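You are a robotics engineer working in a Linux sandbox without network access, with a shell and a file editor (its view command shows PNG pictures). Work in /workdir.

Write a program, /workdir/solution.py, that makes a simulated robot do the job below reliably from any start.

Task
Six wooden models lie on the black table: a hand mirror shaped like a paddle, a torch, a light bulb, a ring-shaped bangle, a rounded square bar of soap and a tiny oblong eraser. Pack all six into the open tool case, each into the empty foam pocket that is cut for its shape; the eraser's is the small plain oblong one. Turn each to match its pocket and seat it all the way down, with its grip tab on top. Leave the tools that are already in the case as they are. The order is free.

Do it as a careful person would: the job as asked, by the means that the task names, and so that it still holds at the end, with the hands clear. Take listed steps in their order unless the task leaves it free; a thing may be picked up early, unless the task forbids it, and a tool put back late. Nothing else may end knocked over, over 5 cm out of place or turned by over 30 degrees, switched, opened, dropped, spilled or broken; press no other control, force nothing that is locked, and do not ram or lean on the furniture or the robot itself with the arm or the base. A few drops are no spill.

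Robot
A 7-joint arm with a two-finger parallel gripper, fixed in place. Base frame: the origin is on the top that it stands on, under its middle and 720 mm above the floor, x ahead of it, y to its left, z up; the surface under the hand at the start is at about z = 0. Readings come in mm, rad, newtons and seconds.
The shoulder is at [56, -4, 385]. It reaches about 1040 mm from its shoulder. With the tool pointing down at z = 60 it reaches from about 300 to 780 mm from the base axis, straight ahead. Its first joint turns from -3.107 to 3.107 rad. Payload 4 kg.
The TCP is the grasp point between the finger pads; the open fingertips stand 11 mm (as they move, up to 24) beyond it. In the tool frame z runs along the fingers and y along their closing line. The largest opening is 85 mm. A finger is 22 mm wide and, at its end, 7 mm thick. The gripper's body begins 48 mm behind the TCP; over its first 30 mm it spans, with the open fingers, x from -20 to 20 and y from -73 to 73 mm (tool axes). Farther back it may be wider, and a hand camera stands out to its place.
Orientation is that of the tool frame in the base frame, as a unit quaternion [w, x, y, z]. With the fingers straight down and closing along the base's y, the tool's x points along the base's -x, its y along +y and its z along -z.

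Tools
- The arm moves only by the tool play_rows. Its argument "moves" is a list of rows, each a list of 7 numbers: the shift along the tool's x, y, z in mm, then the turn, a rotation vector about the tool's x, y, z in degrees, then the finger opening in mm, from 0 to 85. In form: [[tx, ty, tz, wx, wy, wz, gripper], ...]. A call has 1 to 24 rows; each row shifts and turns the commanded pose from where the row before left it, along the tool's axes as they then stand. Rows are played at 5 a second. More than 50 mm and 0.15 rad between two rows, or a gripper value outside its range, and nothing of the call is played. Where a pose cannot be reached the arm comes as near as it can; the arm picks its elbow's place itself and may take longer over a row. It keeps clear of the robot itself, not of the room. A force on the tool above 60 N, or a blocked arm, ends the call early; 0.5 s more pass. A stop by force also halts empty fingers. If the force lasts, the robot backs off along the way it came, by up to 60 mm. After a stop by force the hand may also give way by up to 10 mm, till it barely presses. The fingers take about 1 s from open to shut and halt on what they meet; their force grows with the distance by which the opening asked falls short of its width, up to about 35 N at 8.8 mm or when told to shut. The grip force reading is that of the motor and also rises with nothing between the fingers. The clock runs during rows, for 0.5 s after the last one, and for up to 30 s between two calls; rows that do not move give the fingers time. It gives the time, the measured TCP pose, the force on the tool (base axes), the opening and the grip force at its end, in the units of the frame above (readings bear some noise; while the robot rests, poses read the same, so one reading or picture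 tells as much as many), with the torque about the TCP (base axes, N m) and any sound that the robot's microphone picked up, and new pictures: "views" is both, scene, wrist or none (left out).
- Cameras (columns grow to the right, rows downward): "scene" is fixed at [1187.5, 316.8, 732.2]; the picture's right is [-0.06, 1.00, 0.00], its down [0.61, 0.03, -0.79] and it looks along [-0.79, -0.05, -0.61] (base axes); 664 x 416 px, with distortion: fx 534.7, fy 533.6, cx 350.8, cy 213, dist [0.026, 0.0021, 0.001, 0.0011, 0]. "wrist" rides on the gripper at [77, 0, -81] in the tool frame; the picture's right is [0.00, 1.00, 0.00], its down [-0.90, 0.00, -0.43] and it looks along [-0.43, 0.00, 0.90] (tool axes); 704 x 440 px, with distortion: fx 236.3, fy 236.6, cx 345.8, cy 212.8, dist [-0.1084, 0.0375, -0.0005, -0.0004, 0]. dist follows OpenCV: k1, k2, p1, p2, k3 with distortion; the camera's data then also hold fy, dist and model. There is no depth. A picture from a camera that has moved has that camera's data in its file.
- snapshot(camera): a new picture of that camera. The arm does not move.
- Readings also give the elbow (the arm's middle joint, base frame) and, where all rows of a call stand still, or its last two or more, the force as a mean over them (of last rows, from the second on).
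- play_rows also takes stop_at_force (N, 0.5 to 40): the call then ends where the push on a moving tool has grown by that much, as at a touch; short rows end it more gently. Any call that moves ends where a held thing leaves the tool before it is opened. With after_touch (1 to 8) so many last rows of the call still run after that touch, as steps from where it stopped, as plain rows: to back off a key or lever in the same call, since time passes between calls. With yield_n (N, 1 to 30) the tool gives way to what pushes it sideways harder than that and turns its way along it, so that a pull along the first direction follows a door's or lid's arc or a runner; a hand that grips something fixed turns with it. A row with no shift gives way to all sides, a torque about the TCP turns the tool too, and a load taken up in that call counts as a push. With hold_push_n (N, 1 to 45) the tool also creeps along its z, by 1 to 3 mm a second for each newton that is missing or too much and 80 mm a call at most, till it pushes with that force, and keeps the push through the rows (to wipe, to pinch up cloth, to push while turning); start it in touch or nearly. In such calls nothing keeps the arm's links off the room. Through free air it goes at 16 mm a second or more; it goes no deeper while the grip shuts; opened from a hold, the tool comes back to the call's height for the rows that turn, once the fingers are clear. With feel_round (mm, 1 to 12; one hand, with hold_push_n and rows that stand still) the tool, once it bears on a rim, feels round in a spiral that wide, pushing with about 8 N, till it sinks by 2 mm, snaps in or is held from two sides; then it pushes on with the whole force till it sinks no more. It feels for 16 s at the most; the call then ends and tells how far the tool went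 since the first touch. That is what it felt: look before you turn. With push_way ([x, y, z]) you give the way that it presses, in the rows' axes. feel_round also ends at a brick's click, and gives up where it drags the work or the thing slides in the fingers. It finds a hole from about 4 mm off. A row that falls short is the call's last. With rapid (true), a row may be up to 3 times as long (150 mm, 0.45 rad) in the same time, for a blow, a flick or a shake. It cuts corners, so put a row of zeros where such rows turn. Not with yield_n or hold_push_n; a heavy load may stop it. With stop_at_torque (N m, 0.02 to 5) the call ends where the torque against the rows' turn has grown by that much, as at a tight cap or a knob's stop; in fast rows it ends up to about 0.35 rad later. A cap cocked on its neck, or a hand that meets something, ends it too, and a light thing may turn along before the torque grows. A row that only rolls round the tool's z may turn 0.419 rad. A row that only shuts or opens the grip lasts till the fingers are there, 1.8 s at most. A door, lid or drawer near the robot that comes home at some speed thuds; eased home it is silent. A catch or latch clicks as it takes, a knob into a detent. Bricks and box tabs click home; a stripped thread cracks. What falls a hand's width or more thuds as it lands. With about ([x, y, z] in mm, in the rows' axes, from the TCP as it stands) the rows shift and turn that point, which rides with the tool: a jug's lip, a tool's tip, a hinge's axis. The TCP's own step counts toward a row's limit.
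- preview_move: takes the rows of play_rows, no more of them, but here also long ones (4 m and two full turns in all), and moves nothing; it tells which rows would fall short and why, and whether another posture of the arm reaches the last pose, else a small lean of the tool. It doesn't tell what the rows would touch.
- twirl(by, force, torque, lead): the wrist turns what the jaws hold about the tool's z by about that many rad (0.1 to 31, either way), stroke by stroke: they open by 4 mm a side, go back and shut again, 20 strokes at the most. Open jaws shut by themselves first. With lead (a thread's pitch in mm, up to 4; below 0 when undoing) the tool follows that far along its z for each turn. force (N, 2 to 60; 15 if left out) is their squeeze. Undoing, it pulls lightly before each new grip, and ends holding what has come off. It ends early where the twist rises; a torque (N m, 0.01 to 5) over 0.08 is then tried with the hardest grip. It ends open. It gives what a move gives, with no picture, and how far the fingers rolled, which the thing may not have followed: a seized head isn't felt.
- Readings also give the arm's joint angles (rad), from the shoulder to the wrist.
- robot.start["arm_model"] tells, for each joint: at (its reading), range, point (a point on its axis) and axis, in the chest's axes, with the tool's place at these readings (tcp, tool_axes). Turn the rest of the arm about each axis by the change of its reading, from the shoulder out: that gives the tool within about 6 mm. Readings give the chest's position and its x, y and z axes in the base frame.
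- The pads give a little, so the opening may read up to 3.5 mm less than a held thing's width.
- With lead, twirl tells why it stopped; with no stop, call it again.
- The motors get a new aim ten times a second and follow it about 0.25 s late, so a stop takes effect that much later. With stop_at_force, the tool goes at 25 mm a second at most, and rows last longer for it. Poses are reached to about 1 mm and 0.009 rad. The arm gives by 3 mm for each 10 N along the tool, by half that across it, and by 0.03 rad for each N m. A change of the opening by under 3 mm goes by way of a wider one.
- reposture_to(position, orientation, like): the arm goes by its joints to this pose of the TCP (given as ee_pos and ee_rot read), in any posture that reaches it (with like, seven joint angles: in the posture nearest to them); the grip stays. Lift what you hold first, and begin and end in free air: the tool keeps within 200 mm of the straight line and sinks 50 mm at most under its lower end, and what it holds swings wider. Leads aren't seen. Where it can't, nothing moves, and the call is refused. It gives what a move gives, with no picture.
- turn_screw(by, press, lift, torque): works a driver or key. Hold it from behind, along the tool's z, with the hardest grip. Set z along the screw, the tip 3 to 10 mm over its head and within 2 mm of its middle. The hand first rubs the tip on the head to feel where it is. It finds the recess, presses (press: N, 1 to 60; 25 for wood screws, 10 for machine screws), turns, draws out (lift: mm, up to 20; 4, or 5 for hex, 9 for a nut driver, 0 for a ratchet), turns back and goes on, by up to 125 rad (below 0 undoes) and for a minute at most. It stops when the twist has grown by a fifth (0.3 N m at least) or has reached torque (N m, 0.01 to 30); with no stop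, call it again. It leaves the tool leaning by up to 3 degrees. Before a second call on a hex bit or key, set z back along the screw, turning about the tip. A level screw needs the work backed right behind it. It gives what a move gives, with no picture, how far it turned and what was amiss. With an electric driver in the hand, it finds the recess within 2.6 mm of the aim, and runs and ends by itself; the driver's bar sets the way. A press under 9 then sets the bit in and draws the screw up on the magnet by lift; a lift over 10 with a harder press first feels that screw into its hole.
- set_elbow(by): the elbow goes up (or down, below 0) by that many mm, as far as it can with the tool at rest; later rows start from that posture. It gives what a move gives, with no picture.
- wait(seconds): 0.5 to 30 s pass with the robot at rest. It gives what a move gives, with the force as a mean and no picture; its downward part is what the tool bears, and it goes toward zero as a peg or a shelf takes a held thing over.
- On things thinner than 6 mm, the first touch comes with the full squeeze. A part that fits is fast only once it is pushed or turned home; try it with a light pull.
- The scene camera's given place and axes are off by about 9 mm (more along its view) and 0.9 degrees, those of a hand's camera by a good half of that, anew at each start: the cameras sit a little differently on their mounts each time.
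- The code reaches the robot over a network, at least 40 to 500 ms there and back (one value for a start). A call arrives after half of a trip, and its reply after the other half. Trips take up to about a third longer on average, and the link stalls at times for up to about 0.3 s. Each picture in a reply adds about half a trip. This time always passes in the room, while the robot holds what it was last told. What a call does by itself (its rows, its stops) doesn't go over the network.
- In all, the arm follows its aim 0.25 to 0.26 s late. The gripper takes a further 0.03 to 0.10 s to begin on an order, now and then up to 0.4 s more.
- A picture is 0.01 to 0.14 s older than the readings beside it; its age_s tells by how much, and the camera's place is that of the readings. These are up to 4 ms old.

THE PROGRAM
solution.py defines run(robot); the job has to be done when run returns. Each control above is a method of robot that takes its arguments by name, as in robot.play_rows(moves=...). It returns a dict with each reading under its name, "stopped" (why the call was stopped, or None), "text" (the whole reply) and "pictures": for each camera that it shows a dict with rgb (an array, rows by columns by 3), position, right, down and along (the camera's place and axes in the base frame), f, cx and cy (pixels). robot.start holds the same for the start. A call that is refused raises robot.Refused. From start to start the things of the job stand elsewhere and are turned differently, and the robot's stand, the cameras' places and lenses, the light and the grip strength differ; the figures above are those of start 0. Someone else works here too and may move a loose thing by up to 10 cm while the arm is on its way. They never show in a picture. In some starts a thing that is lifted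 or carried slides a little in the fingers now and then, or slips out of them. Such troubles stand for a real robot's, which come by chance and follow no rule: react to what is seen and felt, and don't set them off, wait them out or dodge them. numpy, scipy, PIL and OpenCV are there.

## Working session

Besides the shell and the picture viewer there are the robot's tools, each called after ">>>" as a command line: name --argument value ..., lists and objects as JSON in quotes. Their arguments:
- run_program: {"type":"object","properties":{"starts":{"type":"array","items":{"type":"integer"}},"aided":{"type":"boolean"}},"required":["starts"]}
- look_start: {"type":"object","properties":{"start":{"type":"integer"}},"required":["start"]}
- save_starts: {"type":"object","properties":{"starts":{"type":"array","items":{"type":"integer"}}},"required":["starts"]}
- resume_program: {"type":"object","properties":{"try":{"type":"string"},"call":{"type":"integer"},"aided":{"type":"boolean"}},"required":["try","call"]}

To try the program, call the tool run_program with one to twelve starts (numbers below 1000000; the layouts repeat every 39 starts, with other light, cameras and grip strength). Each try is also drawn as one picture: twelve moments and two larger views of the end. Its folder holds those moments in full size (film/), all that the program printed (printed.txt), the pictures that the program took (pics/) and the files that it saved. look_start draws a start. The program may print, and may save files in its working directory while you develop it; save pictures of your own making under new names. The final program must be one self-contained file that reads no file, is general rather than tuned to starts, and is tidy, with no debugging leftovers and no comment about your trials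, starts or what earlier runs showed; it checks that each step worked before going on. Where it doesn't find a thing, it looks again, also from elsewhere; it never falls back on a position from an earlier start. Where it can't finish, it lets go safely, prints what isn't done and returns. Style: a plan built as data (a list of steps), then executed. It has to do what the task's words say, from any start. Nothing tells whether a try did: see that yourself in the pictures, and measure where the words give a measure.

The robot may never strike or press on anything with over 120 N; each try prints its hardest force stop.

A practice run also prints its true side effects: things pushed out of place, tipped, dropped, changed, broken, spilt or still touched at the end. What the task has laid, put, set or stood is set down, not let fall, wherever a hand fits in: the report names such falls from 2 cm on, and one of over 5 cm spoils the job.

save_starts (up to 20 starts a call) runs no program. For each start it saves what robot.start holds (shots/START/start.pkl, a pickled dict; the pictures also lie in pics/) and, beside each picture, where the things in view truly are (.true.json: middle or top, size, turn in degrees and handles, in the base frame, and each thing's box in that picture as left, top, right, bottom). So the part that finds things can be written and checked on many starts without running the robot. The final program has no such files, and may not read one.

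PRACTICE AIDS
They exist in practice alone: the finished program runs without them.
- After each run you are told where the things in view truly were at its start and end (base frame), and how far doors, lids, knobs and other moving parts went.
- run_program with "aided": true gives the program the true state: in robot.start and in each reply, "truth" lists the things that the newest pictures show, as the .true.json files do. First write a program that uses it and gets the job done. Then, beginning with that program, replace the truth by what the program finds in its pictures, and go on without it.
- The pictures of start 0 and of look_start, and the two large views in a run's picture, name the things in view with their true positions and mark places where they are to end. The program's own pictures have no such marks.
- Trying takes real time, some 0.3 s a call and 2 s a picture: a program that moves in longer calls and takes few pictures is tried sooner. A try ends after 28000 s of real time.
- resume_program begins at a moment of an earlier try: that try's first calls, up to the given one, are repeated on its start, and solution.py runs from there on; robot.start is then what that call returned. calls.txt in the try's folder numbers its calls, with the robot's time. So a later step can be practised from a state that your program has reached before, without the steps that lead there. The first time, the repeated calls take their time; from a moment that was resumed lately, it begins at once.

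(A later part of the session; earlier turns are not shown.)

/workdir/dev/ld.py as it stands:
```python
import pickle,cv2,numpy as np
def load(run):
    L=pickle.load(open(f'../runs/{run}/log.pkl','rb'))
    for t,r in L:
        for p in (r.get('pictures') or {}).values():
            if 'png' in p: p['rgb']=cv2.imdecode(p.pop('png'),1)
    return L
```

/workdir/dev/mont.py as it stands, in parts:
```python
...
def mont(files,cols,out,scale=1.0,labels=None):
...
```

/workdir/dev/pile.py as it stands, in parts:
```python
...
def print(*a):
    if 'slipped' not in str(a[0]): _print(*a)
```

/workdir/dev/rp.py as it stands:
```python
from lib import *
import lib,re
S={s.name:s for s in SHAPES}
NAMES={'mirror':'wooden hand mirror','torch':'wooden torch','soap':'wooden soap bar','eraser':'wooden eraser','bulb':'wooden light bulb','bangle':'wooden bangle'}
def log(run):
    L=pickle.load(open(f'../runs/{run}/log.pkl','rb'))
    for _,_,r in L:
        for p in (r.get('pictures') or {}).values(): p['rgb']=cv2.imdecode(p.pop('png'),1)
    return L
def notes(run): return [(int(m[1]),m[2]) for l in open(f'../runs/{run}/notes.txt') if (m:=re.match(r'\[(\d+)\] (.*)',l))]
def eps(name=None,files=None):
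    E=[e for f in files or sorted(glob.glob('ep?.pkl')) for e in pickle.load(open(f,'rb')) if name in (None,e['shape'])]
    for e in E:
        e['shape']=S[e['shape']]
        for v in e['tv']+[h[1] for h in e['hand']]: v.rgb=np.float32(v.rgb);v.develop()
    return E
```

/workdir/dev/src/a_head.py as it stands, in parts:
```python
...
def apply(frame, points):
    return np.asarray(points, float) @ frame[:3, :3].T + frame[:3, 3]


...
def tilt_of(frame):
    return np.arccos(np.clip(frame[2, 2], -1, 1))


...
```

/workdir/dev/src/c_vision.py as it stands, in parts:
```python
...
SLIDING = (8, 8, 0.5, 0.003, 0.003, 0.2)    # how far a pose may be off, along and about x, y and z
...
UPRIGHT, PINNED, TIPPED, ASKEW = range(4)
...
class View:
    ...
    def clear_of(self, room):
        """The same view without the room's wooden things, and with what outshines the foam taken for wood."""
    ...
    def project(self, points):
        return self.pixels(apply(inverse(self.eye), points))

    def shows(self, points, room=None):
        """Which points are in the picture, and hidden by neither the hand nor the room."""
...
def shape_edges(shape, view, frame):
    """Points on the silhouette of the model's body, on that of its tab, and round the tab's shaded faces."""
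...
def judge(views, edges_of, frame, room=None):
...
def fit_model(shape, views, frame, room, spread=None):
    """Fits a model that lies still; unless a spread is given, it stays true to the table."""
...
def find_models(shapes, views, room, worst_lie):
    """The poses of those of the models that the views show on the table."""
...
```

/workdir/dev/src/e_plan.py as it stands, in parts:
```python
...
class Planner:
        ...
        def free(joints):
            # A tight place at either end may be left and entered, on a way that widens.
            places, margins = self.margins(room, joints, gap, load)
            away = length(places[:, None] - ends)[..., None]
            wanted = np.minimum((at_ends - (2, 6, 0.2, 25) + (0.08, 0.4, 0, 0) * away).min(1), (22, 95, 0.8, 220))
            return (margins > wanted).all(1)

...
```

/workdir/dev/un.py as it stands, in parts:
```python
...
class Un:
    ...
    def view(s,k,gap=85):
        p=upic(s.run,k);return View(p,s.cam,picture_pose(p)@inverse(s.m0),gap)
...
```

```bash
cd /workdir; cat dev/un.py; cat dev/ed.py; sed -n 1,12p runs/041_start3930/calls.txt | cut -c1-200; awk 'NR>150 && NR<290' runs/041_start3930/calls.txt | cut -c1-110 | head -60; ls runs/041_start3930/pics | head -150 | grep png | tr '\n' ' '
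```

```text
"""replay of unaided runs from their pics folder"""
from rp import *
def upic(run,k):
    f=f'../runs/{run}/pics/{k:03d}_wrist';p=json.load(open(f+'.json'));p['rgb']=cv2.imread(f+'.png')[...,::-1].copy();return p
def keys(run): return sorted(int(os.path.basename(f).split('_')[0]) for f in glob.glob(f'../runs/{run}/pics/*_wrist.png'))
class Un:
    def __init__(s,run,top,yaw):
        s.run=run;st=pickle.load(open(f"../shots/{run.split('start')[1]}/start.pkl",'rb'));s.start=st
        s.m0=mount0(st);s.cam=Camera(s.m0);s.K=keys(run)
        case=flat_pose(*top,np.radians(yaw))@flat_pose(6,96.8,0)
        V=[s.view(k) for k in s.K[2:6]]
        foam=apply(case,grid((-300,195),(330,240),10,FOAM_TOP))
        red,_,blue=np.median(np.vstack([sample(v.rgb,v.project(foam))[v.shows(foam)] for v in V]),0)
        s.cam.blue_gain=red/blue
        for v in V: v.develop()
        for r in CASE_REACHES:
            f=fit_case(V,case,CASE_SPREAD,r,SHAPES,mount_spread=(5,5,6,.01,.01,.01));case=f.frame
        s.case=case;s.score=f.score
    def view(s,k,gap=85):
        p=upic(s.run,k);return View(p,s.cam,picture_pose(p)@inverse(s.m0),gap)
    def room(s,*names): return Room(s.case,{S[n]:s.case@S[n].seat for n in names})
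class Ed:
    def __init__(s,p): s.p='/workdir/dev/'+p;s.s=open(s.p).read()
    def __enter__(s): return s
    def __exit__(s,t,*a):
        if t is None: open(s.p,'w').write(s.s)
    def rep(s,a,b): assert s.s.count(a)==1,(s.s.count(a),a);s.s=s.s.replace(a,b)
    def span(s,a,b,new):
        assert s.s.count(a)==1,(s.s.count(a),a);i=s.s.index(a);j=s.s.index(b,i+len(a)) if b else len(s.s);s.s=s.s[:i]+new+s.s[j:]
1 0.8 s play_rows
2 1.1 s snapshot
3 6.9 s reposture_to
4 8.4 s reposture_to
5 9.3 s play_rows
6 12.7 s reposture_to
7 15.6 s reposture_to
8 18.6 s reposture_to
9 19.5 s play_rows
10 21.9 s reposture_to
11 22.8 s play_rows
12 25.7 s reposture_to
151 391.8 s reposture_to
152 394.6 s reposture_to
153 397.4 s reposture_to
154 398.3 s play_rows
155 401.9 s play_rows
156 403.4 s play_rows
157 406.1 s play_rows
158 407.0 s play_rows
159 410.2 s reposture_to
160 412.9 s reposture_to
161 414.9 s reposture_to
162 415.8 s reposture_to
163 418.1 s play_rows
164 421.1 s reposture_to
165 424.0 s reposture_to
166 424.9 s play_rows
167 427.2 s reposture_to
168 429.3 s reposture_to
169 430.2 s play_rows
170 434.7 s reposture_to
171 435.6 s play_rows
172 438.4 s reposture_to
173 440.9 s reposture_to
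174 441.8 s play_rows
175 464.6 s reposture_to
176 467.1 s reposture_to
177 469.5 s reposture_to
178 470.4 s play_rows
179 489.5 s play_rows
180 491.9 s reposture_to
181 494.6 s reposture_to
182 495.5 s play_rows
183 499.0 s play_rows
184 500.5 s play_rows
185 503.3 s play_rows
186 504.2 s play_rows
187 507.7 s reposture_to
188 510.7 s reposture_to
189 513.5 s reposture_to
190 514.4 s play_rows
191 517.2 s play_rows
192 518.1 s play_rows
193 519.7 s play_rows
194 520.8 s play_rows
195 523.8 s play_rows
196 525.1 s play_rows
197 527.2 s play_rows
198 528.9 s play_rows
199 531.1 s reposture_to
200 533.3 s reposture_to
201 534.2 s play_rows
202 537.4 s reposture_to
203 540.4 s reposture_to
204 543.3 s reposture_to
205 544.2 s play_rows
206 577.5 s reposture_to
207 580.7 s reposture_to
208 583.8 s reposture_to
209 587.0 s reposture_to
210 590.2 s reposture_to
000_scene.png 000_wrist.png 001_wrist.png 002_scene.png 006_wrist.png 012_wrist.png 014_wrist.png 018_wrist.png 021_wrist.png 026_wrist.png 032_wrist.png 037_wrist.png 042_wrist.png 047_wrist.png 051_wrist.png 054_wrist.png 061_wrist.png 070_wrist.png 074_wrist.png 077_wrist.png 081_wrist.png 086_wrist.png 090_wrist.png 093_wrist.png 1001_wrist.png 1005_wrist.png 1009_wrist.png 1014_wrist.png 1017_wrist.png 101_wrist.png 1021_wrist.png 1025_wrist.png 1030_wrist.png 1033_wrist.png 1038_wrist.png 1042_wrist.png 1047_wrist.png 1050_wrist.png 1054_wrist.png 1058_wrist.png 1063_wrist.png 1066_wrist.png 106_wrist.png 1071_wrist.png 1075_wrist.png 1080_wrist.png 1083_wrist.png 1087_wrist.png 1091_wrist.png 1096_wrist.png 1099_wrist.png 1103_wrist.png 1108_wrist.png 110_wrist.png 1113_wrist.png 1116_wrist.png 1120_wrist.png 1124_wrist.png 1129_wrist.png 1134_wrist.png 1137_wrist.png 113_wrist.png 1140_wrist.png 1143_wrist.png 1146_wrist.png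 1149_wrist.png 1153_wrist.png 1159_wrist.png 1165_wrist.png 1169_wrist.png 116_wrist.png 1171_wrist.png 1178_wrist.png 1183_wrist.png 1185_wrist.png 
```

```bash
cd /workdir/dev; cat mont.py; cat rp.py | head -40; ls ../shots | tr '\n' ' '; python - <<'E'
import glob,os
ks=sorted(int(os.path.basename(f).split('_')[0]) for f in glob.glob('../runs/041_start3930/pics/*_wrist.png'))
print(ks[:120])
E
```

```text
import sys,cv2,numpy as np
def mont(files,cols,out,scale=1.0,labels=None):
    ims=[cv2.imread(f) if isinstance(f,str) else f for f in files]
    ims=[cv2.resize(i,None,fx=scale,fy=scale,interpolation=cv2.INTER_AREA if scale<1 else cv2.INTER_CUBIC) for i in ims]
    h=max(i.shape[0] for i in ims);w=max(i.shape[1] for i in ims)
    rows=(len(ims)+cols-1)//cols
    M=np.zeros((rows*h,cols*w,3),np.uint8)
    for k,i in enumerate(ims):
        if i.ndim==2:i=cv2.cvtColor(i,cv2.COLOR_GRAY2BGR)
        i=i.copy()
        if labels: cv2.putText(i,str(labels[k]),(4,16),0,.55,(0,255,255),2)
        M[k//cols*h:k//cols*h+i.shape[0],k%cols*w:k%cols*w+i.shape[1]]=i
    cv2.imwrite(out,M)
from lib import *
import lib,re
S={s.name:s for s in SHAPES}
NAMES={'mirror':'wooden hand mirror','torch':'wooden torch','soap':'wooden soap bar','eraser':'wooden eraser','bulb':'wooden light bulb','bangle':'wooden bangle'}
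def log(run):
    L=pickle.load(open(f'../runs/{run}/log.pkl','rb'))
    for _,_,r in L:
        for p in (r.get('pictures') or {}).values(): p['rgb']=cv2.imdecode(p.pop('png'),1)
    return L
def notes(run): return [(int(m[1]),m[2]) for l in open(f'../runs/{run}/notes.txt') if (m:=re.match(r'\[(\d+)\] (.*)',l))]
def eps(name=None,files=None):
    E=[e for f in files or sorted(glob.glob('ep?.pkl')) for e in pickle.load(open(f,'rb')) if name in (None,e['shape'])]
    for e in E:
        e['shape']=S[e['shape']]
        for v in e['tv']+[h[1] for h in e['hand']]: v.rgb=np.float32(v.rgb);v.develop()
    return E
0 1 10 100 101 102 104 11 118 12 13 133 14 141 15 157 16 17 172 18 180 19 196 2 20 21 211 219 22 23 24 25 26 27 28 29 3 30 31 32 33 34 35 36 37 38 3905 4 5 6 7 70 79 8 82 85 88 9 90 94 99 [0, 1, 6, 12, 14, 18, 21, 26, 32, 37, 42, 47, 51, 54, 61, 70, 74, 77, 81, 86, 90, 93, 101, 106, 110, 113, 116, 119, 122, 124, 129, 137, 144, 147, 149, 153, 157, 162, 166, 170, 173, 179, 182, 190, 194, 204, 207, 210, 213, 218, 223, 227, 231, 234, 243, 247, 255, 264, 269, 272, 277, 282, 287, 290, 295, 300, 305, 308, 313, 317, 323, 326, 331, 335, 340, 344, 348, 353, 358, 361, 365, 370, 375, 378, 382, 387, 392, 395, 399, 404, 409, 412, 416, 421, 426, 429, 433, 438, 442, 446, 448, 451, 453, 456, 459, 462, 465, 471, 474, 478, 481, 484, 488, 492, 494, 497, 499, 504, 507, 511]
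```

>>> save_starts --starts '[3930]'

```text
shots/3930: start.pkl, pics/000_scene.true.json, pics/000_wrist.true.json
```

```bash
cd /workdir/dev; python - <<'E'
from mont import mont
ks=[264,269,272,277,282,287,290,295,300,305,308,313]
mont([f'../runs/041_start3930/pics/{k:03d}_wrist.png' for k in ks],3,'m1.png',0.7,ks)
E
```

```text
(no output)
```

View /workdir/dev/m1.png

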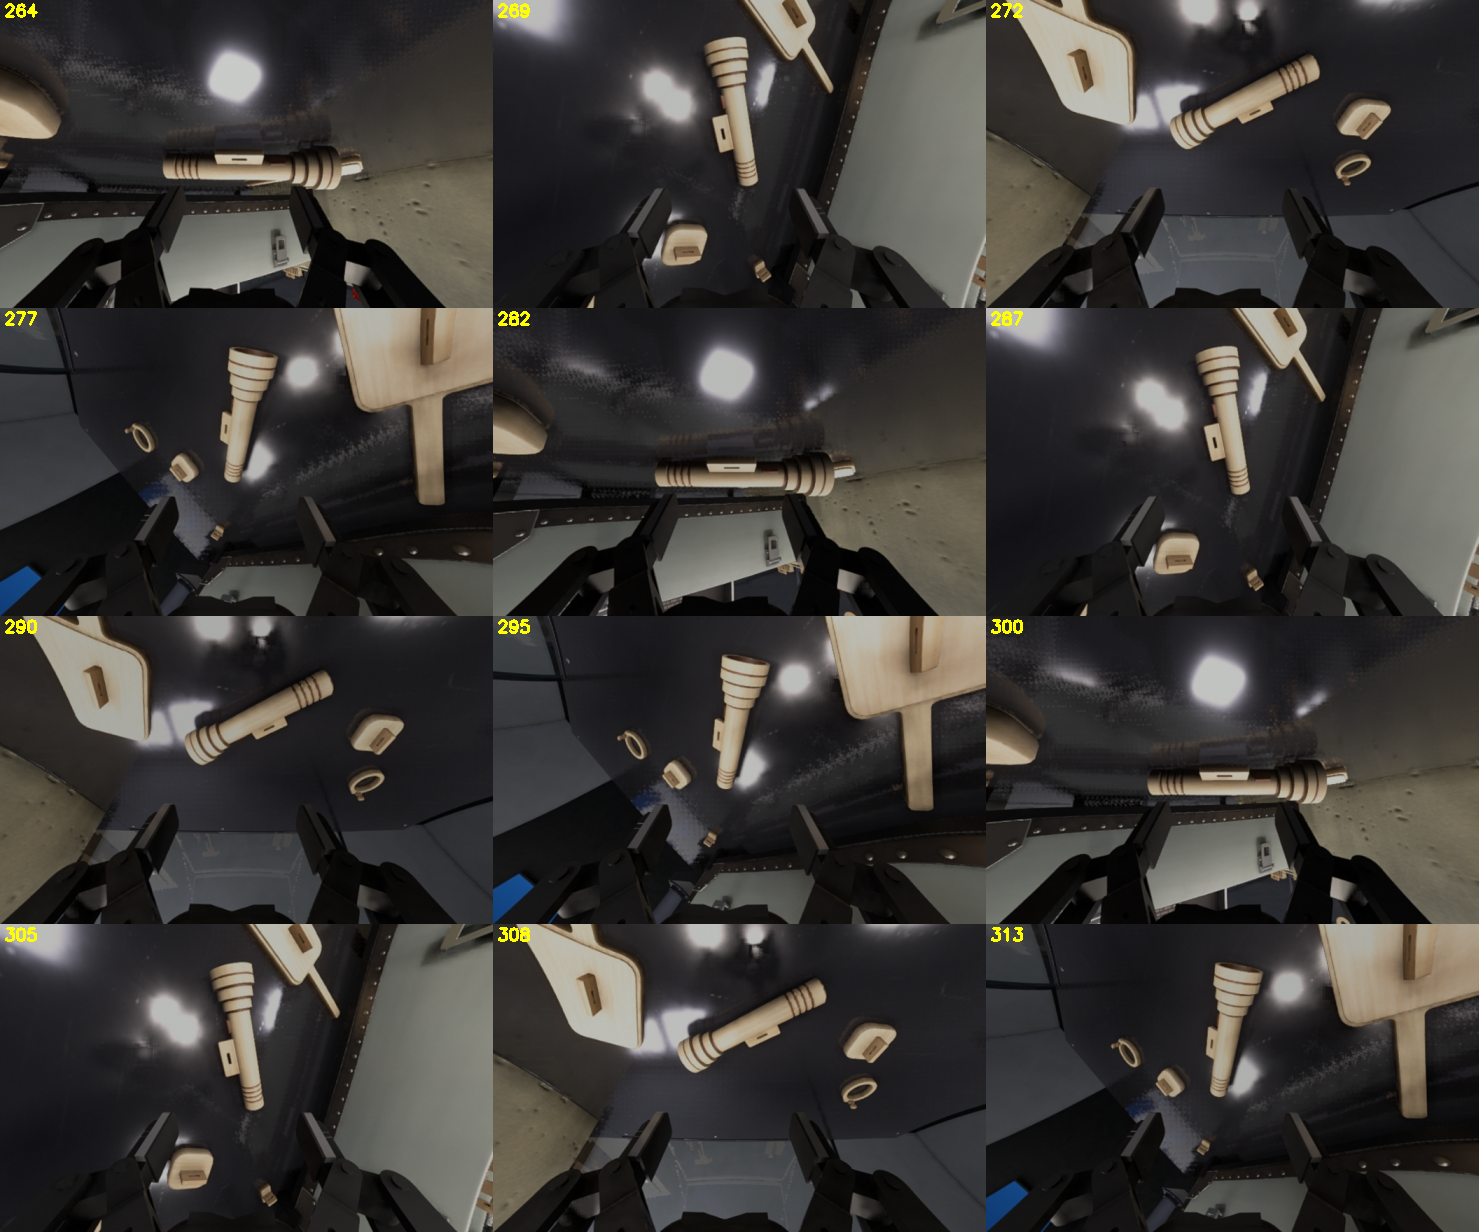

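```bash
cd /workdir/dev; cat lib.py; cat > t60.py <<'E'
from un import *
from mont import mont
U=Un('041_start3930',(494,-147),0)
print(U.score,U.cam.blue_gain)
room=U.room('bulb')
V=[U.view(k) for k in (26,32,37,42)]
room.models.update(find_models([S[n] for n in ('mirror','soap','eraser','bangle')],V,room,UPRIGHT))
for s,f in room.models.items(): print(s.name,apply(f,s.centre).round(1))
T=S['torch'];ims=[]
for ks,a in (((269,272,277),282),((287,290,295),300)):
    V=[U.view(k) for k in ks]
    fr=find_models([T],V,room,ASKEW)[T]
    print(apply(fr,T.centre).round(1),np.degrees(tilt_of(fr)),fr[:3,:3].round(2))
    v=U.view(a,80).clear_of(room)
    j=judge([v],partial(shape_edges,T),fr,room)
    fit=fit_model(T,[v],fr,room,SLIDING)
    print('judge',j.score,j.seen,'fit',fit.score,fit.seen,apply(fit.frame,T.centre)-apply(fr,T.centre))
    al=fit_model(T,[v]+[x.clear_of(room) for x in V],fr,room);print('all',al.score,apply(al.frame,T.centre).round(1))
    for vv,ff in ((V[0],fr),(V[1],fr),(V[2],fr),(v,fr),(v,fit.frame),(v,al.frame)):
        im=cv2.resize(np.uint8(vv.rgb[...,::-1]*(0.5+0.5*vv.free[...,None])),None,fx=2,fy=2)
        for p,d,l in shape_edges(T,vv,ff):
            if len(p):
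                P=apply(ff,p)
                for q,s in zip(vv.project(P),vv.shows(P,room)): cv2.circle(im,tuple(int(x) for x in q*2+.5),1,(0,255,0) if s else (0,0,255),-1)
        ims.append(im[60:620,380:1100])
mont(ims[:6],3,'m1.png',0.7)
E
python t60.py
```

```text
import glob,pickle,time,json,os
for f in sorted(glob.glob(os.path.dirname(os.path.abspath(__file__))+'/src/*.py')): exec(compile(open(f).read(),f,'exec'))
from ld import load
from mont import mont
np.set_printoptions(suppress=True,linewidth=200,precision=2)
def err(A,B):
    D=inverse(B)@A;return np.r_[D[:3,3],np.degrees(turn_vector(D))]
def mkview(r,cam,m0):
    p=r['pictures']['wrist'];return View(p,cam,pose(r['ee_pos'],picture_pose(p)[:3,:3]@m0[:3,:3].T),r['finger_gap'])
def mount0(r): return inverse(tool_pose(r))@picture_pose(r['pictures']['wrist'])
def draw(view,edges,frame,size=(400,300),room=None,zoom=None):
    P=np.vstack([e[0] for e in edges]);u=view.project(apply(frame,P));u=np.clip(u,0,view.rgb.shape[1::-1]);c=(u.min(0)+u.max(0))/2;k=zoom or min(np.array(size)/(np.ptp(u,axis=0)*1.25+16))
    M=np.array([[k,0,size[0]/2-c[0]*k],[0,k,size[1]/2-c[1]*k]]);im=cv2.warpAffine(view.rgb.astype(np.uint8)[...,::-1],M,size,flags=cv2.INTER_CUBIC)
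    for p,_,l in edges:
        W=apply(frame,p)
        for q,s in zip(view.project(W)*k+M[:,2],view.shows(W,room)): cv2.circle(im,(int(q[0]*8),int(q[1]*8)),9,(255,80,0) if not s else (0,0,255) if l=='wood' else (0,255,0),-1,cv2.LINE_AA,3)
    return im
Planner.next_transfer=lambda s,room,sh:next(filter(None,s.transfers(room,sh)),None)
0.93921987403325 1.0879779
bulb [576.8  35.9 192.6]
soap [287.1 449.   11.9]
eraser [202.6 268.1   8.2]
bangle [223.5 588.6   7.5]
[502.6 427.2  24. ] 97.57257062340861 [[ 0.89  0.12 -0.43]
 [ 0.44 -0.09  0.89]
 [ 0.07 -0.99 -0.13]]
judge 0.27508939552685296 0.951048951048951 fit 0.27944040234273987 0.9466666666666667 [-1.82  0.34 -0.17]
all 0.5980834114872966 [502.6 427.1  23.9]
[502.4 427.1  24.1] 98.01130948209538 [[ 0.89  0.13 -0.43]
 [ 0.44 -0.09  0.89]
 [ 0.07 -0.99 -0.14]]
judge 0.28565501959643347 0.9436619718309859 fit 0.30347367631611855 0.9440559440559441 [-2.    0.42 -0.31]
all 0.5936331603227484 [502.4 427.1  24. ]
```

View /workdir/dev/m1.png

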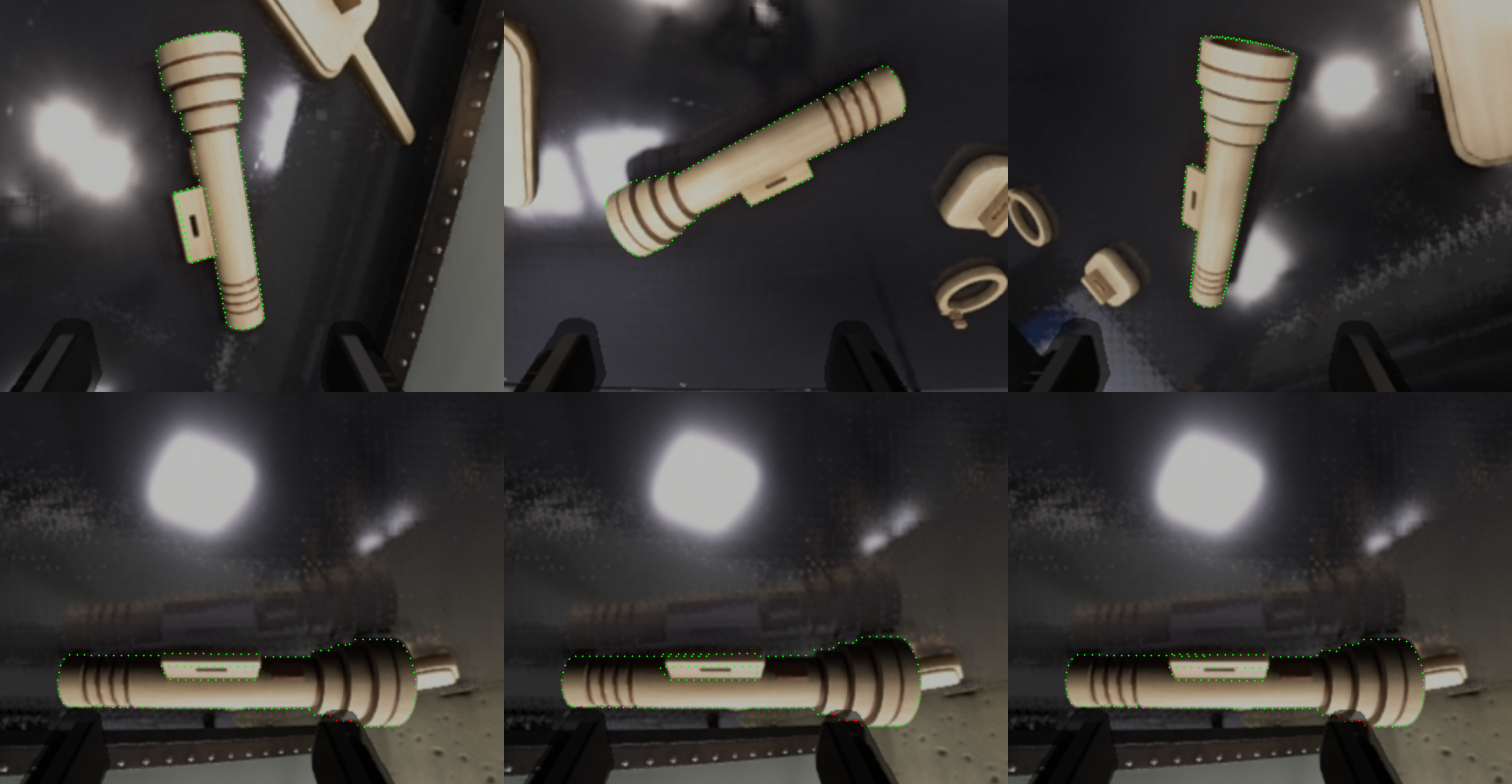

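```bash
cd /workdir/dev; python - <<'E'
from mont import mont
import glob,os
ks=sorted(int(os.path.basename(f).split('_')[0]) for f in glob.glob('../runs/041_start3930/pics/*_wrist.png'))
ks=[k for k in ks if k>=433][:16]
mont([f'../runs/041_start3930/pics/{k:03d}_wrist.png' for k in ks],4,'m1.png',0.55,ks)
E
cat src/a_head.py src/b_shapes.py
```

```text
"""Pack six wooden models into the foam pockets of a tool case.

Lengths are in mm and angles in rad. A pose is a 4 x 4 matrix. The case's frame has its origin
on the table below the foam, x along the hinge and y from the lid towards the latches.
"""
import itertools
from contextlib import suppress
from copy import copy
from dataclasses import dataclass, replace
from functools import cache, cached_property, partial

import cv2
import numpy as np
from numpy.linalg import inv as inverse
from scipy.ndimage import map_coordinates
from scipy.sparse.csgraph import dijkstra
from scipy.spatial import ConvexHull
from scipy.spatial.transform import Rotation


class Setback(Exception):
    """A step did not work."""


class DeadEnd(Setback):
    """A step cannot work as things stand."""


# ---------------------------------------------------------------------------------- geometry

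def pose(shift=(0, 0, 0), turn=(0, 0, 0)):
    """The pose with this origin and this rotation vector or matrix."""
    result = np.eye(4)
    result[:3, :3] = turn if np.ndim(turn) == 2 else cv2.Rodrigues(np.array(turn, float))[0]
    result[:3, 3] = shift
    return result


def poses(shifts, turns):
    """Many poses, from their origins and rotation vectors."""
    result = np.tile(np.eye(4), (len(turns), 1, 1))
    result[:, :3, :3], result[:, :3, 3] = Rotation.from_rotvec(turns).as_matrix(), shifts
    return result


def flat_pose(x, y, yaw, z=0.0):
    return pose((x, y, z), (0, 0, yaw))


def apply(frame, points):
    return np.asarray(points, float) @ frame[:3, :3].T + frame[:3, 3]


def carry(frames, points):
    """The same points in each of many frames."""
    return points @ frames[:, :3, :3].transpose(0, 2, 1) + frames[:, None, :3, 3]


def shifted(frame, shift):
    return pose(shift) @ frame


def raised(frame, height):
    return shifted(frame, (0, 0, height))


def turned_about(point, turn):
    """The motion that turns by this rotation vector about a point."""
    return pose(point, turn) @ pose(-np.asarray(point))


def turn_vector(matrix):
    return Rotation.from_matrix(matrix[..., :3, :3]).as_rotvec()


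def turn_onto(a, b):
    """The rotation vector that takes one direction to another."""
    return Rotation.align_vectors([b], [a])[0].as_rotvec()


def yaw_of(frame):
    return np.arctan2(frame[1, 0], frame[0, 0])


def tilt_of(frame):
    return np.arccos(np.clip(frame[2, 2], -1, 1))


def length(vectors):
    return np.linalg.norm(vectors, axis=-1)


def unit(vectors):
    vectors = np.asarray(vectors, float)
    return vectors / np.maximum(length(vectors), 1e-9)[..., None]


def difference(a, b):
    """Distance and angle between two poses."""
    return length(a[:3, 3] - b[:3, 3]), length(turn_vector(inverse(a) @ b))


def box_distance(points, low, high):
    """Signed distance from an axis-aligned box."""
    outside = np.array([np.maximum(low[k] - points[..., k], points[..., k] - high[k]) for k in range(3)])
    return np.sqrt((np.maximum(outside, 0) ** 2).sum(0)) + np.minimum(outside.max(0), 0)


def rod_distance(points, a, b, radius):
    a, along = np.asarray(a, float), np.subtract(b, a)
    share = np.clip((points - a) @ along / (along @ along), 0, 1)
    return length(points - a - share[..., None] * along) - radius


TOOL_DOWN = pose(turn=(0, np.pi, 0))


# ------------------------------------------------------------- shapes of the models and foam

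def arc(x, y, radii, first=0, last=360, count=25):
    angles = np.radians(np.linspace(first, last, count))
    return np.column_stack([np.cos(angles), np.sin(angles)]) * radii + (x, y)


def oblong(x0, x1, y0, y1, radius):
    """A rectangle with round corners, anticlockwise."""
    x0, x1, y0, y1 = x0 + radius, x1 - radius, y0 + radius, y1 - radius
    corners = [(x1, y1), (x0, y1), (x0, y0), (x1, y0)]
    return np.vstack([arc(x, y, radius, 90 * k, 90 * k + 90, 5) for k, (x, y) in enumerate(corners)])


def both_sides(half):
    """An outline from its half with positive y, listed towards negative x."""
    half = np.array(half, float)
    return np.vstack([half, half[::-1] * (1, -1)])


def prism(outline, *heights):
    return np.array([(x, y, z) for z in heights for x, y in outline], float)


def block(low, high):
    return np.array(list(itertools.product(*zip(low, high))), float)


def slab(x0, x1, half_width, radius, height, bevel):
    """A plate with round corners, its edges bevelled by this inset and rise."""
    inset, rise = bevel
    inner = oblong(x0 + inset, x1 - inset, inset - half_width, half_width - inset, radius - inset)
    outer = oblong(x0, x1, -half_width, half_width, radius)
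    return np.vstack([prism(outer, rise, height - rise), prism(inner, 0, height)])


def turned(*profile):
    """A solid round the x axis, from pairs of x and radius."""
    return np.array([(x, y, z) for x, radius in profile for y, z in arc(0, 0, radius)[:-1]])


@dataclass(eq=False)
class Shape:
    """A model, standing on z = 0 with its tab up and along x."""
    name: str
    body: list                  # convex parts, as their corners
    tab: np.ndarray             # pose of the middle of the tab's top
    tab_size: tuple             # length, thickness, height
    centre: tuple               # of its weight
    pinches: list               # middle, direction and width of each place where the body can be gripped
    pocket: np.ndarray          # outline of its pocket
    seat: np.ndarray            # its pose in the case when packed
    symmetry: int = 1           # in how many turns it fits the pocket
    axle: np.ndarray = None     # frame whose x is the axis on which it can roll
    rolls: tuple = ()           # turns about that axis at which it comes to rest, at last on its tab

    @cached_property
    def parts(self):
        long, thick, high = self.tab_size
        return [*self.body, apply(self.tab, block((-long / 2, -thick / 2, -high), (long / 2, thick / 2, 0)))]

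    @cached_property
    def corners(self):
        return np.vstack(self.parts)

    @cached_property
    def radius(self):
        return length(self.corners - self.centre).max()

    @cached_property
    def boxes(self):
        """A few boxes that hold all of it."""
        parts = self.parts if len(self.body) < 5 else [np.vstack(self.body), self.parts[-1]]
        return [(part.min(0), part.max(0)) for part in parts]

    @cached_property
    def cloud(self):
        """Points spread through its boxes."""
        return np.array([point for low, high in self.boxes for point in itertools.product(
            *(np.linspace(a, b, 2 + int((b - a) / 30)) for a, b in zip(low, high)))])

    @cached_property
    def seats(self):
        return [self.seat @ flat_pose(0, 0, 2 * np.pi * k / self.symmetry) for k in range(self.symmetry)]

    def on_table(self, turn):
        """Its pose when it is turned like this and touches the table, its centre over the origin."""
        frame = pose(turn=turn)
        x, y, _ = apply(frame, self.centre)
        return shifted(frame, (-x, -y, -apply(frame, self.corners)[:, 2].min()))

    @cached_property
    def rests(self):
        """The poses in which it can lie on the table, upright first."""
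        if self.axle is not None:
            turns = [side * roll * self.axle[:3, 0] for roll in self.rolls for side in (1, -1)]
        else:
            planes = ConvexHull(self.corners - self.centre).equations
            normals, heights = planes[:, :3], -planes[:, 3]
            stable = (((normals * heights[:, None]) @ normals.T - heights).max(1) < 0.01) & (heights < 60)
            downs = [(0, 0, -1)]
            for down in normals[stable][np.argsort(heights[stable])]:
                if np.dot(downs, down).max() < 0.9:
                    downs.append(down)
            turns = sorted((turn_onto(down, downs[0]) for down in downs[1:]), key=length)
        return [flat_pose(-self.centre[0], -self.centre[1], 0), *map(self.on_table, turns)]

    def at_rest(self, frame):
        """A tipped model's pose, set right on the table if it all but lies on a face or on its tab."""
        ups = [frame[:3, :3] @ rest[2, :3] for rest in self.rests[1 if self.axle is None else -2:]]
        turn, (x, y, z) = turn_onto(max(ups, key=lambda up: up[2]), (0, 0, 1)), apply(frame, self.centre)
        resting = shifted(self.on_table((pose(turn=turn) @ frame)[:3, :3]), (x, y, 0))
        return resting if length(turn) < 0.15 and abs(apply(resting, self.centre)[2] - z) < 3.5 else frame

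    @cached_property
    def tilts(self):
        """The poses on an edge from which it settles upright by itself, the flattest first."""
        def height(turn):
            return apply(self.on_table(turn), self.centre)[2]

        turns = [tilt * axis for tilt in (0.25, 0.5, 0.75, 0.9, 1.1) for axis in prism(arc(0, 0, 1, 0, 270, 4), 0)]
        return [self.on_table(turn) for turn in turns if self.axle is None
                and height(turn) < min(self.centre[2] + 35, height(turn + 0.15 * unit(turn)) - 0.3)]

    def distance(self, points):
        """Distance from its boxes."""
        return np.min([box_distance(points, *box) for box in self.boxes], axis=0)

    @cached_property
    def planes(self):
        return [np.unique(ConvexHull(part).equations.round(4), axis=0).T for part in self.parts]

    def close_distance(self, points):
        """Distance from the planes of its faces."""
        return np.min([(points @ faces[:3] + faces[3]).max(-1) for faces in self.planes], axis=0)

    @cached_property
    def skins(self):
        """Points just inside its faces, and points a little outside them."""
        points = np.random.default_rng(0).uniform(self.corners.min(0) - 8, self.corners.max(0) + 8, (20000, 3))
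        distances = self.close_distance(points)
        return [points[np.abs(distances - depth) < 1][:200] for depth in (-1.5, 7)]


def pinches_round(axle, x, width):
    return [(apply(axle, (x, 0, 0)), axle[:3, 1:3] @ way, width) for way in arc(0, 0, 1, 0, 170, 18)]


def mirror_shape():
    body = [slab(-10.6, 129.7, 52.1, 18.4, 13, (1.8, 2.1)), slab(-129.8, 0, 9.2, 5, 12.7, (1.8, 2.1))]
    pocket = both_sides([*arc(112, 34, 21, 0, 90, 6), *arc(8, 34, 21, 90, 180, 6), (-13, 12),
                         *arc(-125, 4, 8, 90, 180, 4)])
    pinches = [((-32, 0, 6.4), (0, 1, 0), 18.4), *(((43, y, 6.5), (0, 0, 1), 13) for y in (-43, 43))]
    return Shape("mirror", body, tab=pose((42.8, 0, 35.4)), tab_size=(44, 7, 19.7), centre=(43, 0, 7),
                 pinches=pinches, pocket=pocket, seat=flat_pose(-6, -96.8, 0, 189))


def torch_shape():
    axle = pose((0, 0, 22.7), (0, -0.065, 0))
    body = [apply(axle, turned((x, radius), (98.8, radius)))
            for x, radius in ((-97.6, 15.5), (50.1, 19.2), (63.7, 22.9), (77.5, 26.5))]
    pocket = both_sides([(102, 29.4), (73, 29.4), (43, 19.8), (-102, 19.8)])
    return Shape("torch", body, tab=axle @ pose((-11.1, 0, 33.8)), tab_size=(49.6, 7, 20), centre=(18, 0, 24),
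                 pinches=pinches_round(axle, 31, 33), pocket=pocket, seat=flat_pose(142, 155.6, np.pi, 173),
                 axle=axle, rolls=(0.35, 1.4, 2.05))


def bulb_shape():
    axle = pose((-16.4, 0, 27.9), (0, 0.266, 0))
    body = [turned(*arc(0, 0, 28, 180, 60, 10), (25.1, 17.5)), turned((25.1, 17.5), (37.6, 12.8)),
            turned((37.6, 12.8), (55.2, 12.4), (61.7, 4))]
    pocket = both_sides([(47.5, 13), (44, 15.5), (20, 16.5), (12, 20), *arc(-17, 0, 31, 55, 180, 10)])
    return Shape("bulb", [apply(axle, part) for part in body], tab=pose((-4.3, 0, 72.5), (0, 0.231, 0)),
                 tab_size=(26, 7.5, 20), centre=(-9, 0, 27), pinches=pinches_round(axle, 0, 56), pocket=pocket,
                 seat=flat_pose(71, 79, np.radians(-128), 165), axle=axle, rolls=(0.5, 1, 1.5, 2))


def bangle_shape():
    outer, inner = arc(0.2, 1.7, (33.9, 37.9)), arc(0.2, 1.7, (25.6, 29))
    body = [prism([*outer[k:k + 2], *inner[k:k + 2]], 0, 11.6) for k in range(len(outer) - 1)]
    body.append(prism(oblong(-13.8, 13.8, -39.3, -29, 3), 0, 11.6))
    pocket = np.array([*arc(0, 1.5, (36.7, 41), -62, 242), (-17, -39), (-13, -42.5), (13, -42.5), (17, -39)])
    pinches = [((*(a + b) / 2, 5.8), unit((*(a - b), 0)), length(a - b))
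               for a, b in [(outer[0], outer[12]), *zip(outer[:13:3], inner[:13:3])]]
    return Shape("bangle", body, tab=pose((0, -32.4, 31)), tab_size=(11.5, 7.3, 18.7), centre=(0, -2, 7),
                 pinches=pinches, pocket=pocket, seat=flat_pose(-14, -2.1, np.radians(60), 191))


def soap_shape():
    return Shape("soap", [slab(-30.8, 30.8, 30.8, 17, 21.6, (4, 5.5))], tab=pose((0, 0, 38.8)),
                 tab_size=(35.6, 7, 19.9), centre=(0, 0, 12),
                 pinches=[((0, 0, 10.8), way, 61.6) for way in ((1, 0, 0), (0, 1, 0))],
                 pocket=oblong(-34, 34, -34, 34, 21), seat=flat_pose(80, -0.9, 0, 185), symmetry=4)


def eraser_shape():
    return Shape("eraser", [slab(-12.1, 12.1, 20, 4.7, 9.8, (2.5, 2.1))], tab=pose((0, 0, 30.9)),
                 tab_size=(22, 5.3, 21.1), centre=(0, 0, 8),
                 pinches=[((0, 0, 5), (1, 0, 0), 24.2), ((0, 0, 5), (0, 1, 0), 40)],
                 pocket=oblong(-20, 20, -31.7, 31.7, 8), seat=flat_pose(-96, -46.9, 0, 193), symmetry=2)


SHAPES = [bulb_shape(), torch_shape(), mirror_shape(), soap_shape(), bangle_shape(), eraser_shape()]
FOAM_TOP = 209
FOAM = oblong(-314.5, 340.5, -221, 254, 1)
OTHER_POCKETS = [
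    oblong(-235, -137.3, -137.6, -120.1, 4),
    oblong(-118.8, -40.4, -136.2, -120.5, 4),
    np.array([(-194.4, -5.6), (-64.8, -5.6), (-64.8, 37.4), (-96, 37.4), (-96, 54.6), (-163.2, 54.6),
              (-163.2, 37.4), (-194.4, 37.4)]),
    np.array([*arc(146.2, 105.3, 23.2, -57, 237, 15), *arc(146.2, -35, 24.5, 121, 243, 8), (140.5, -53),
              (140.5, -32), (151.9, -32), (151.9, -53), *arc(146.2, -35, 24.5, -63, 59, 8)]),
]
PACKED_TOOLS = [
    oblong(-241, -146, -74, -12, 5),
    oblong(-117, -15, 135, 175, 1),
    np.array([(-228, 148), (-117, 142), (-117, 168), (-228, 162)]),
    np.array([*arc(-211, 80.5, 32.5, 30, 330, 15), *arc(-12, 82.5, 34, 208, 335, 8), (-18, 69), (-26, 82.5),
              (-18, 96), *arc(-12, 82.5, 34, 25, 152, 8)]),
    np.array([(186.5, 116), (186.5, -85), (177, -105), (144, -103), (149, -121), (171, -133), (203, -138),
              (251, -136), (251, -101), (212, -107), (212, 116)]),
    np.array([(237, 100), (237, -40), (246, -66), (257, -40), (257, 100)]),
]
TOOL_TABS = [((-140, 76, 200), (-80, 88, 231)), ((-199, -74, 200), (-187, -14, 234)),
             ((-92, 149, 200), (-36, 161, 233)), ((193, -88, 200), (205, -26, 234)), ((241, -18, 200), (253, 38, 234))]


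def pocket_outline(shape):
    return apply(shape.seat, prism(shape.pocket, 0))[:, :2]
```

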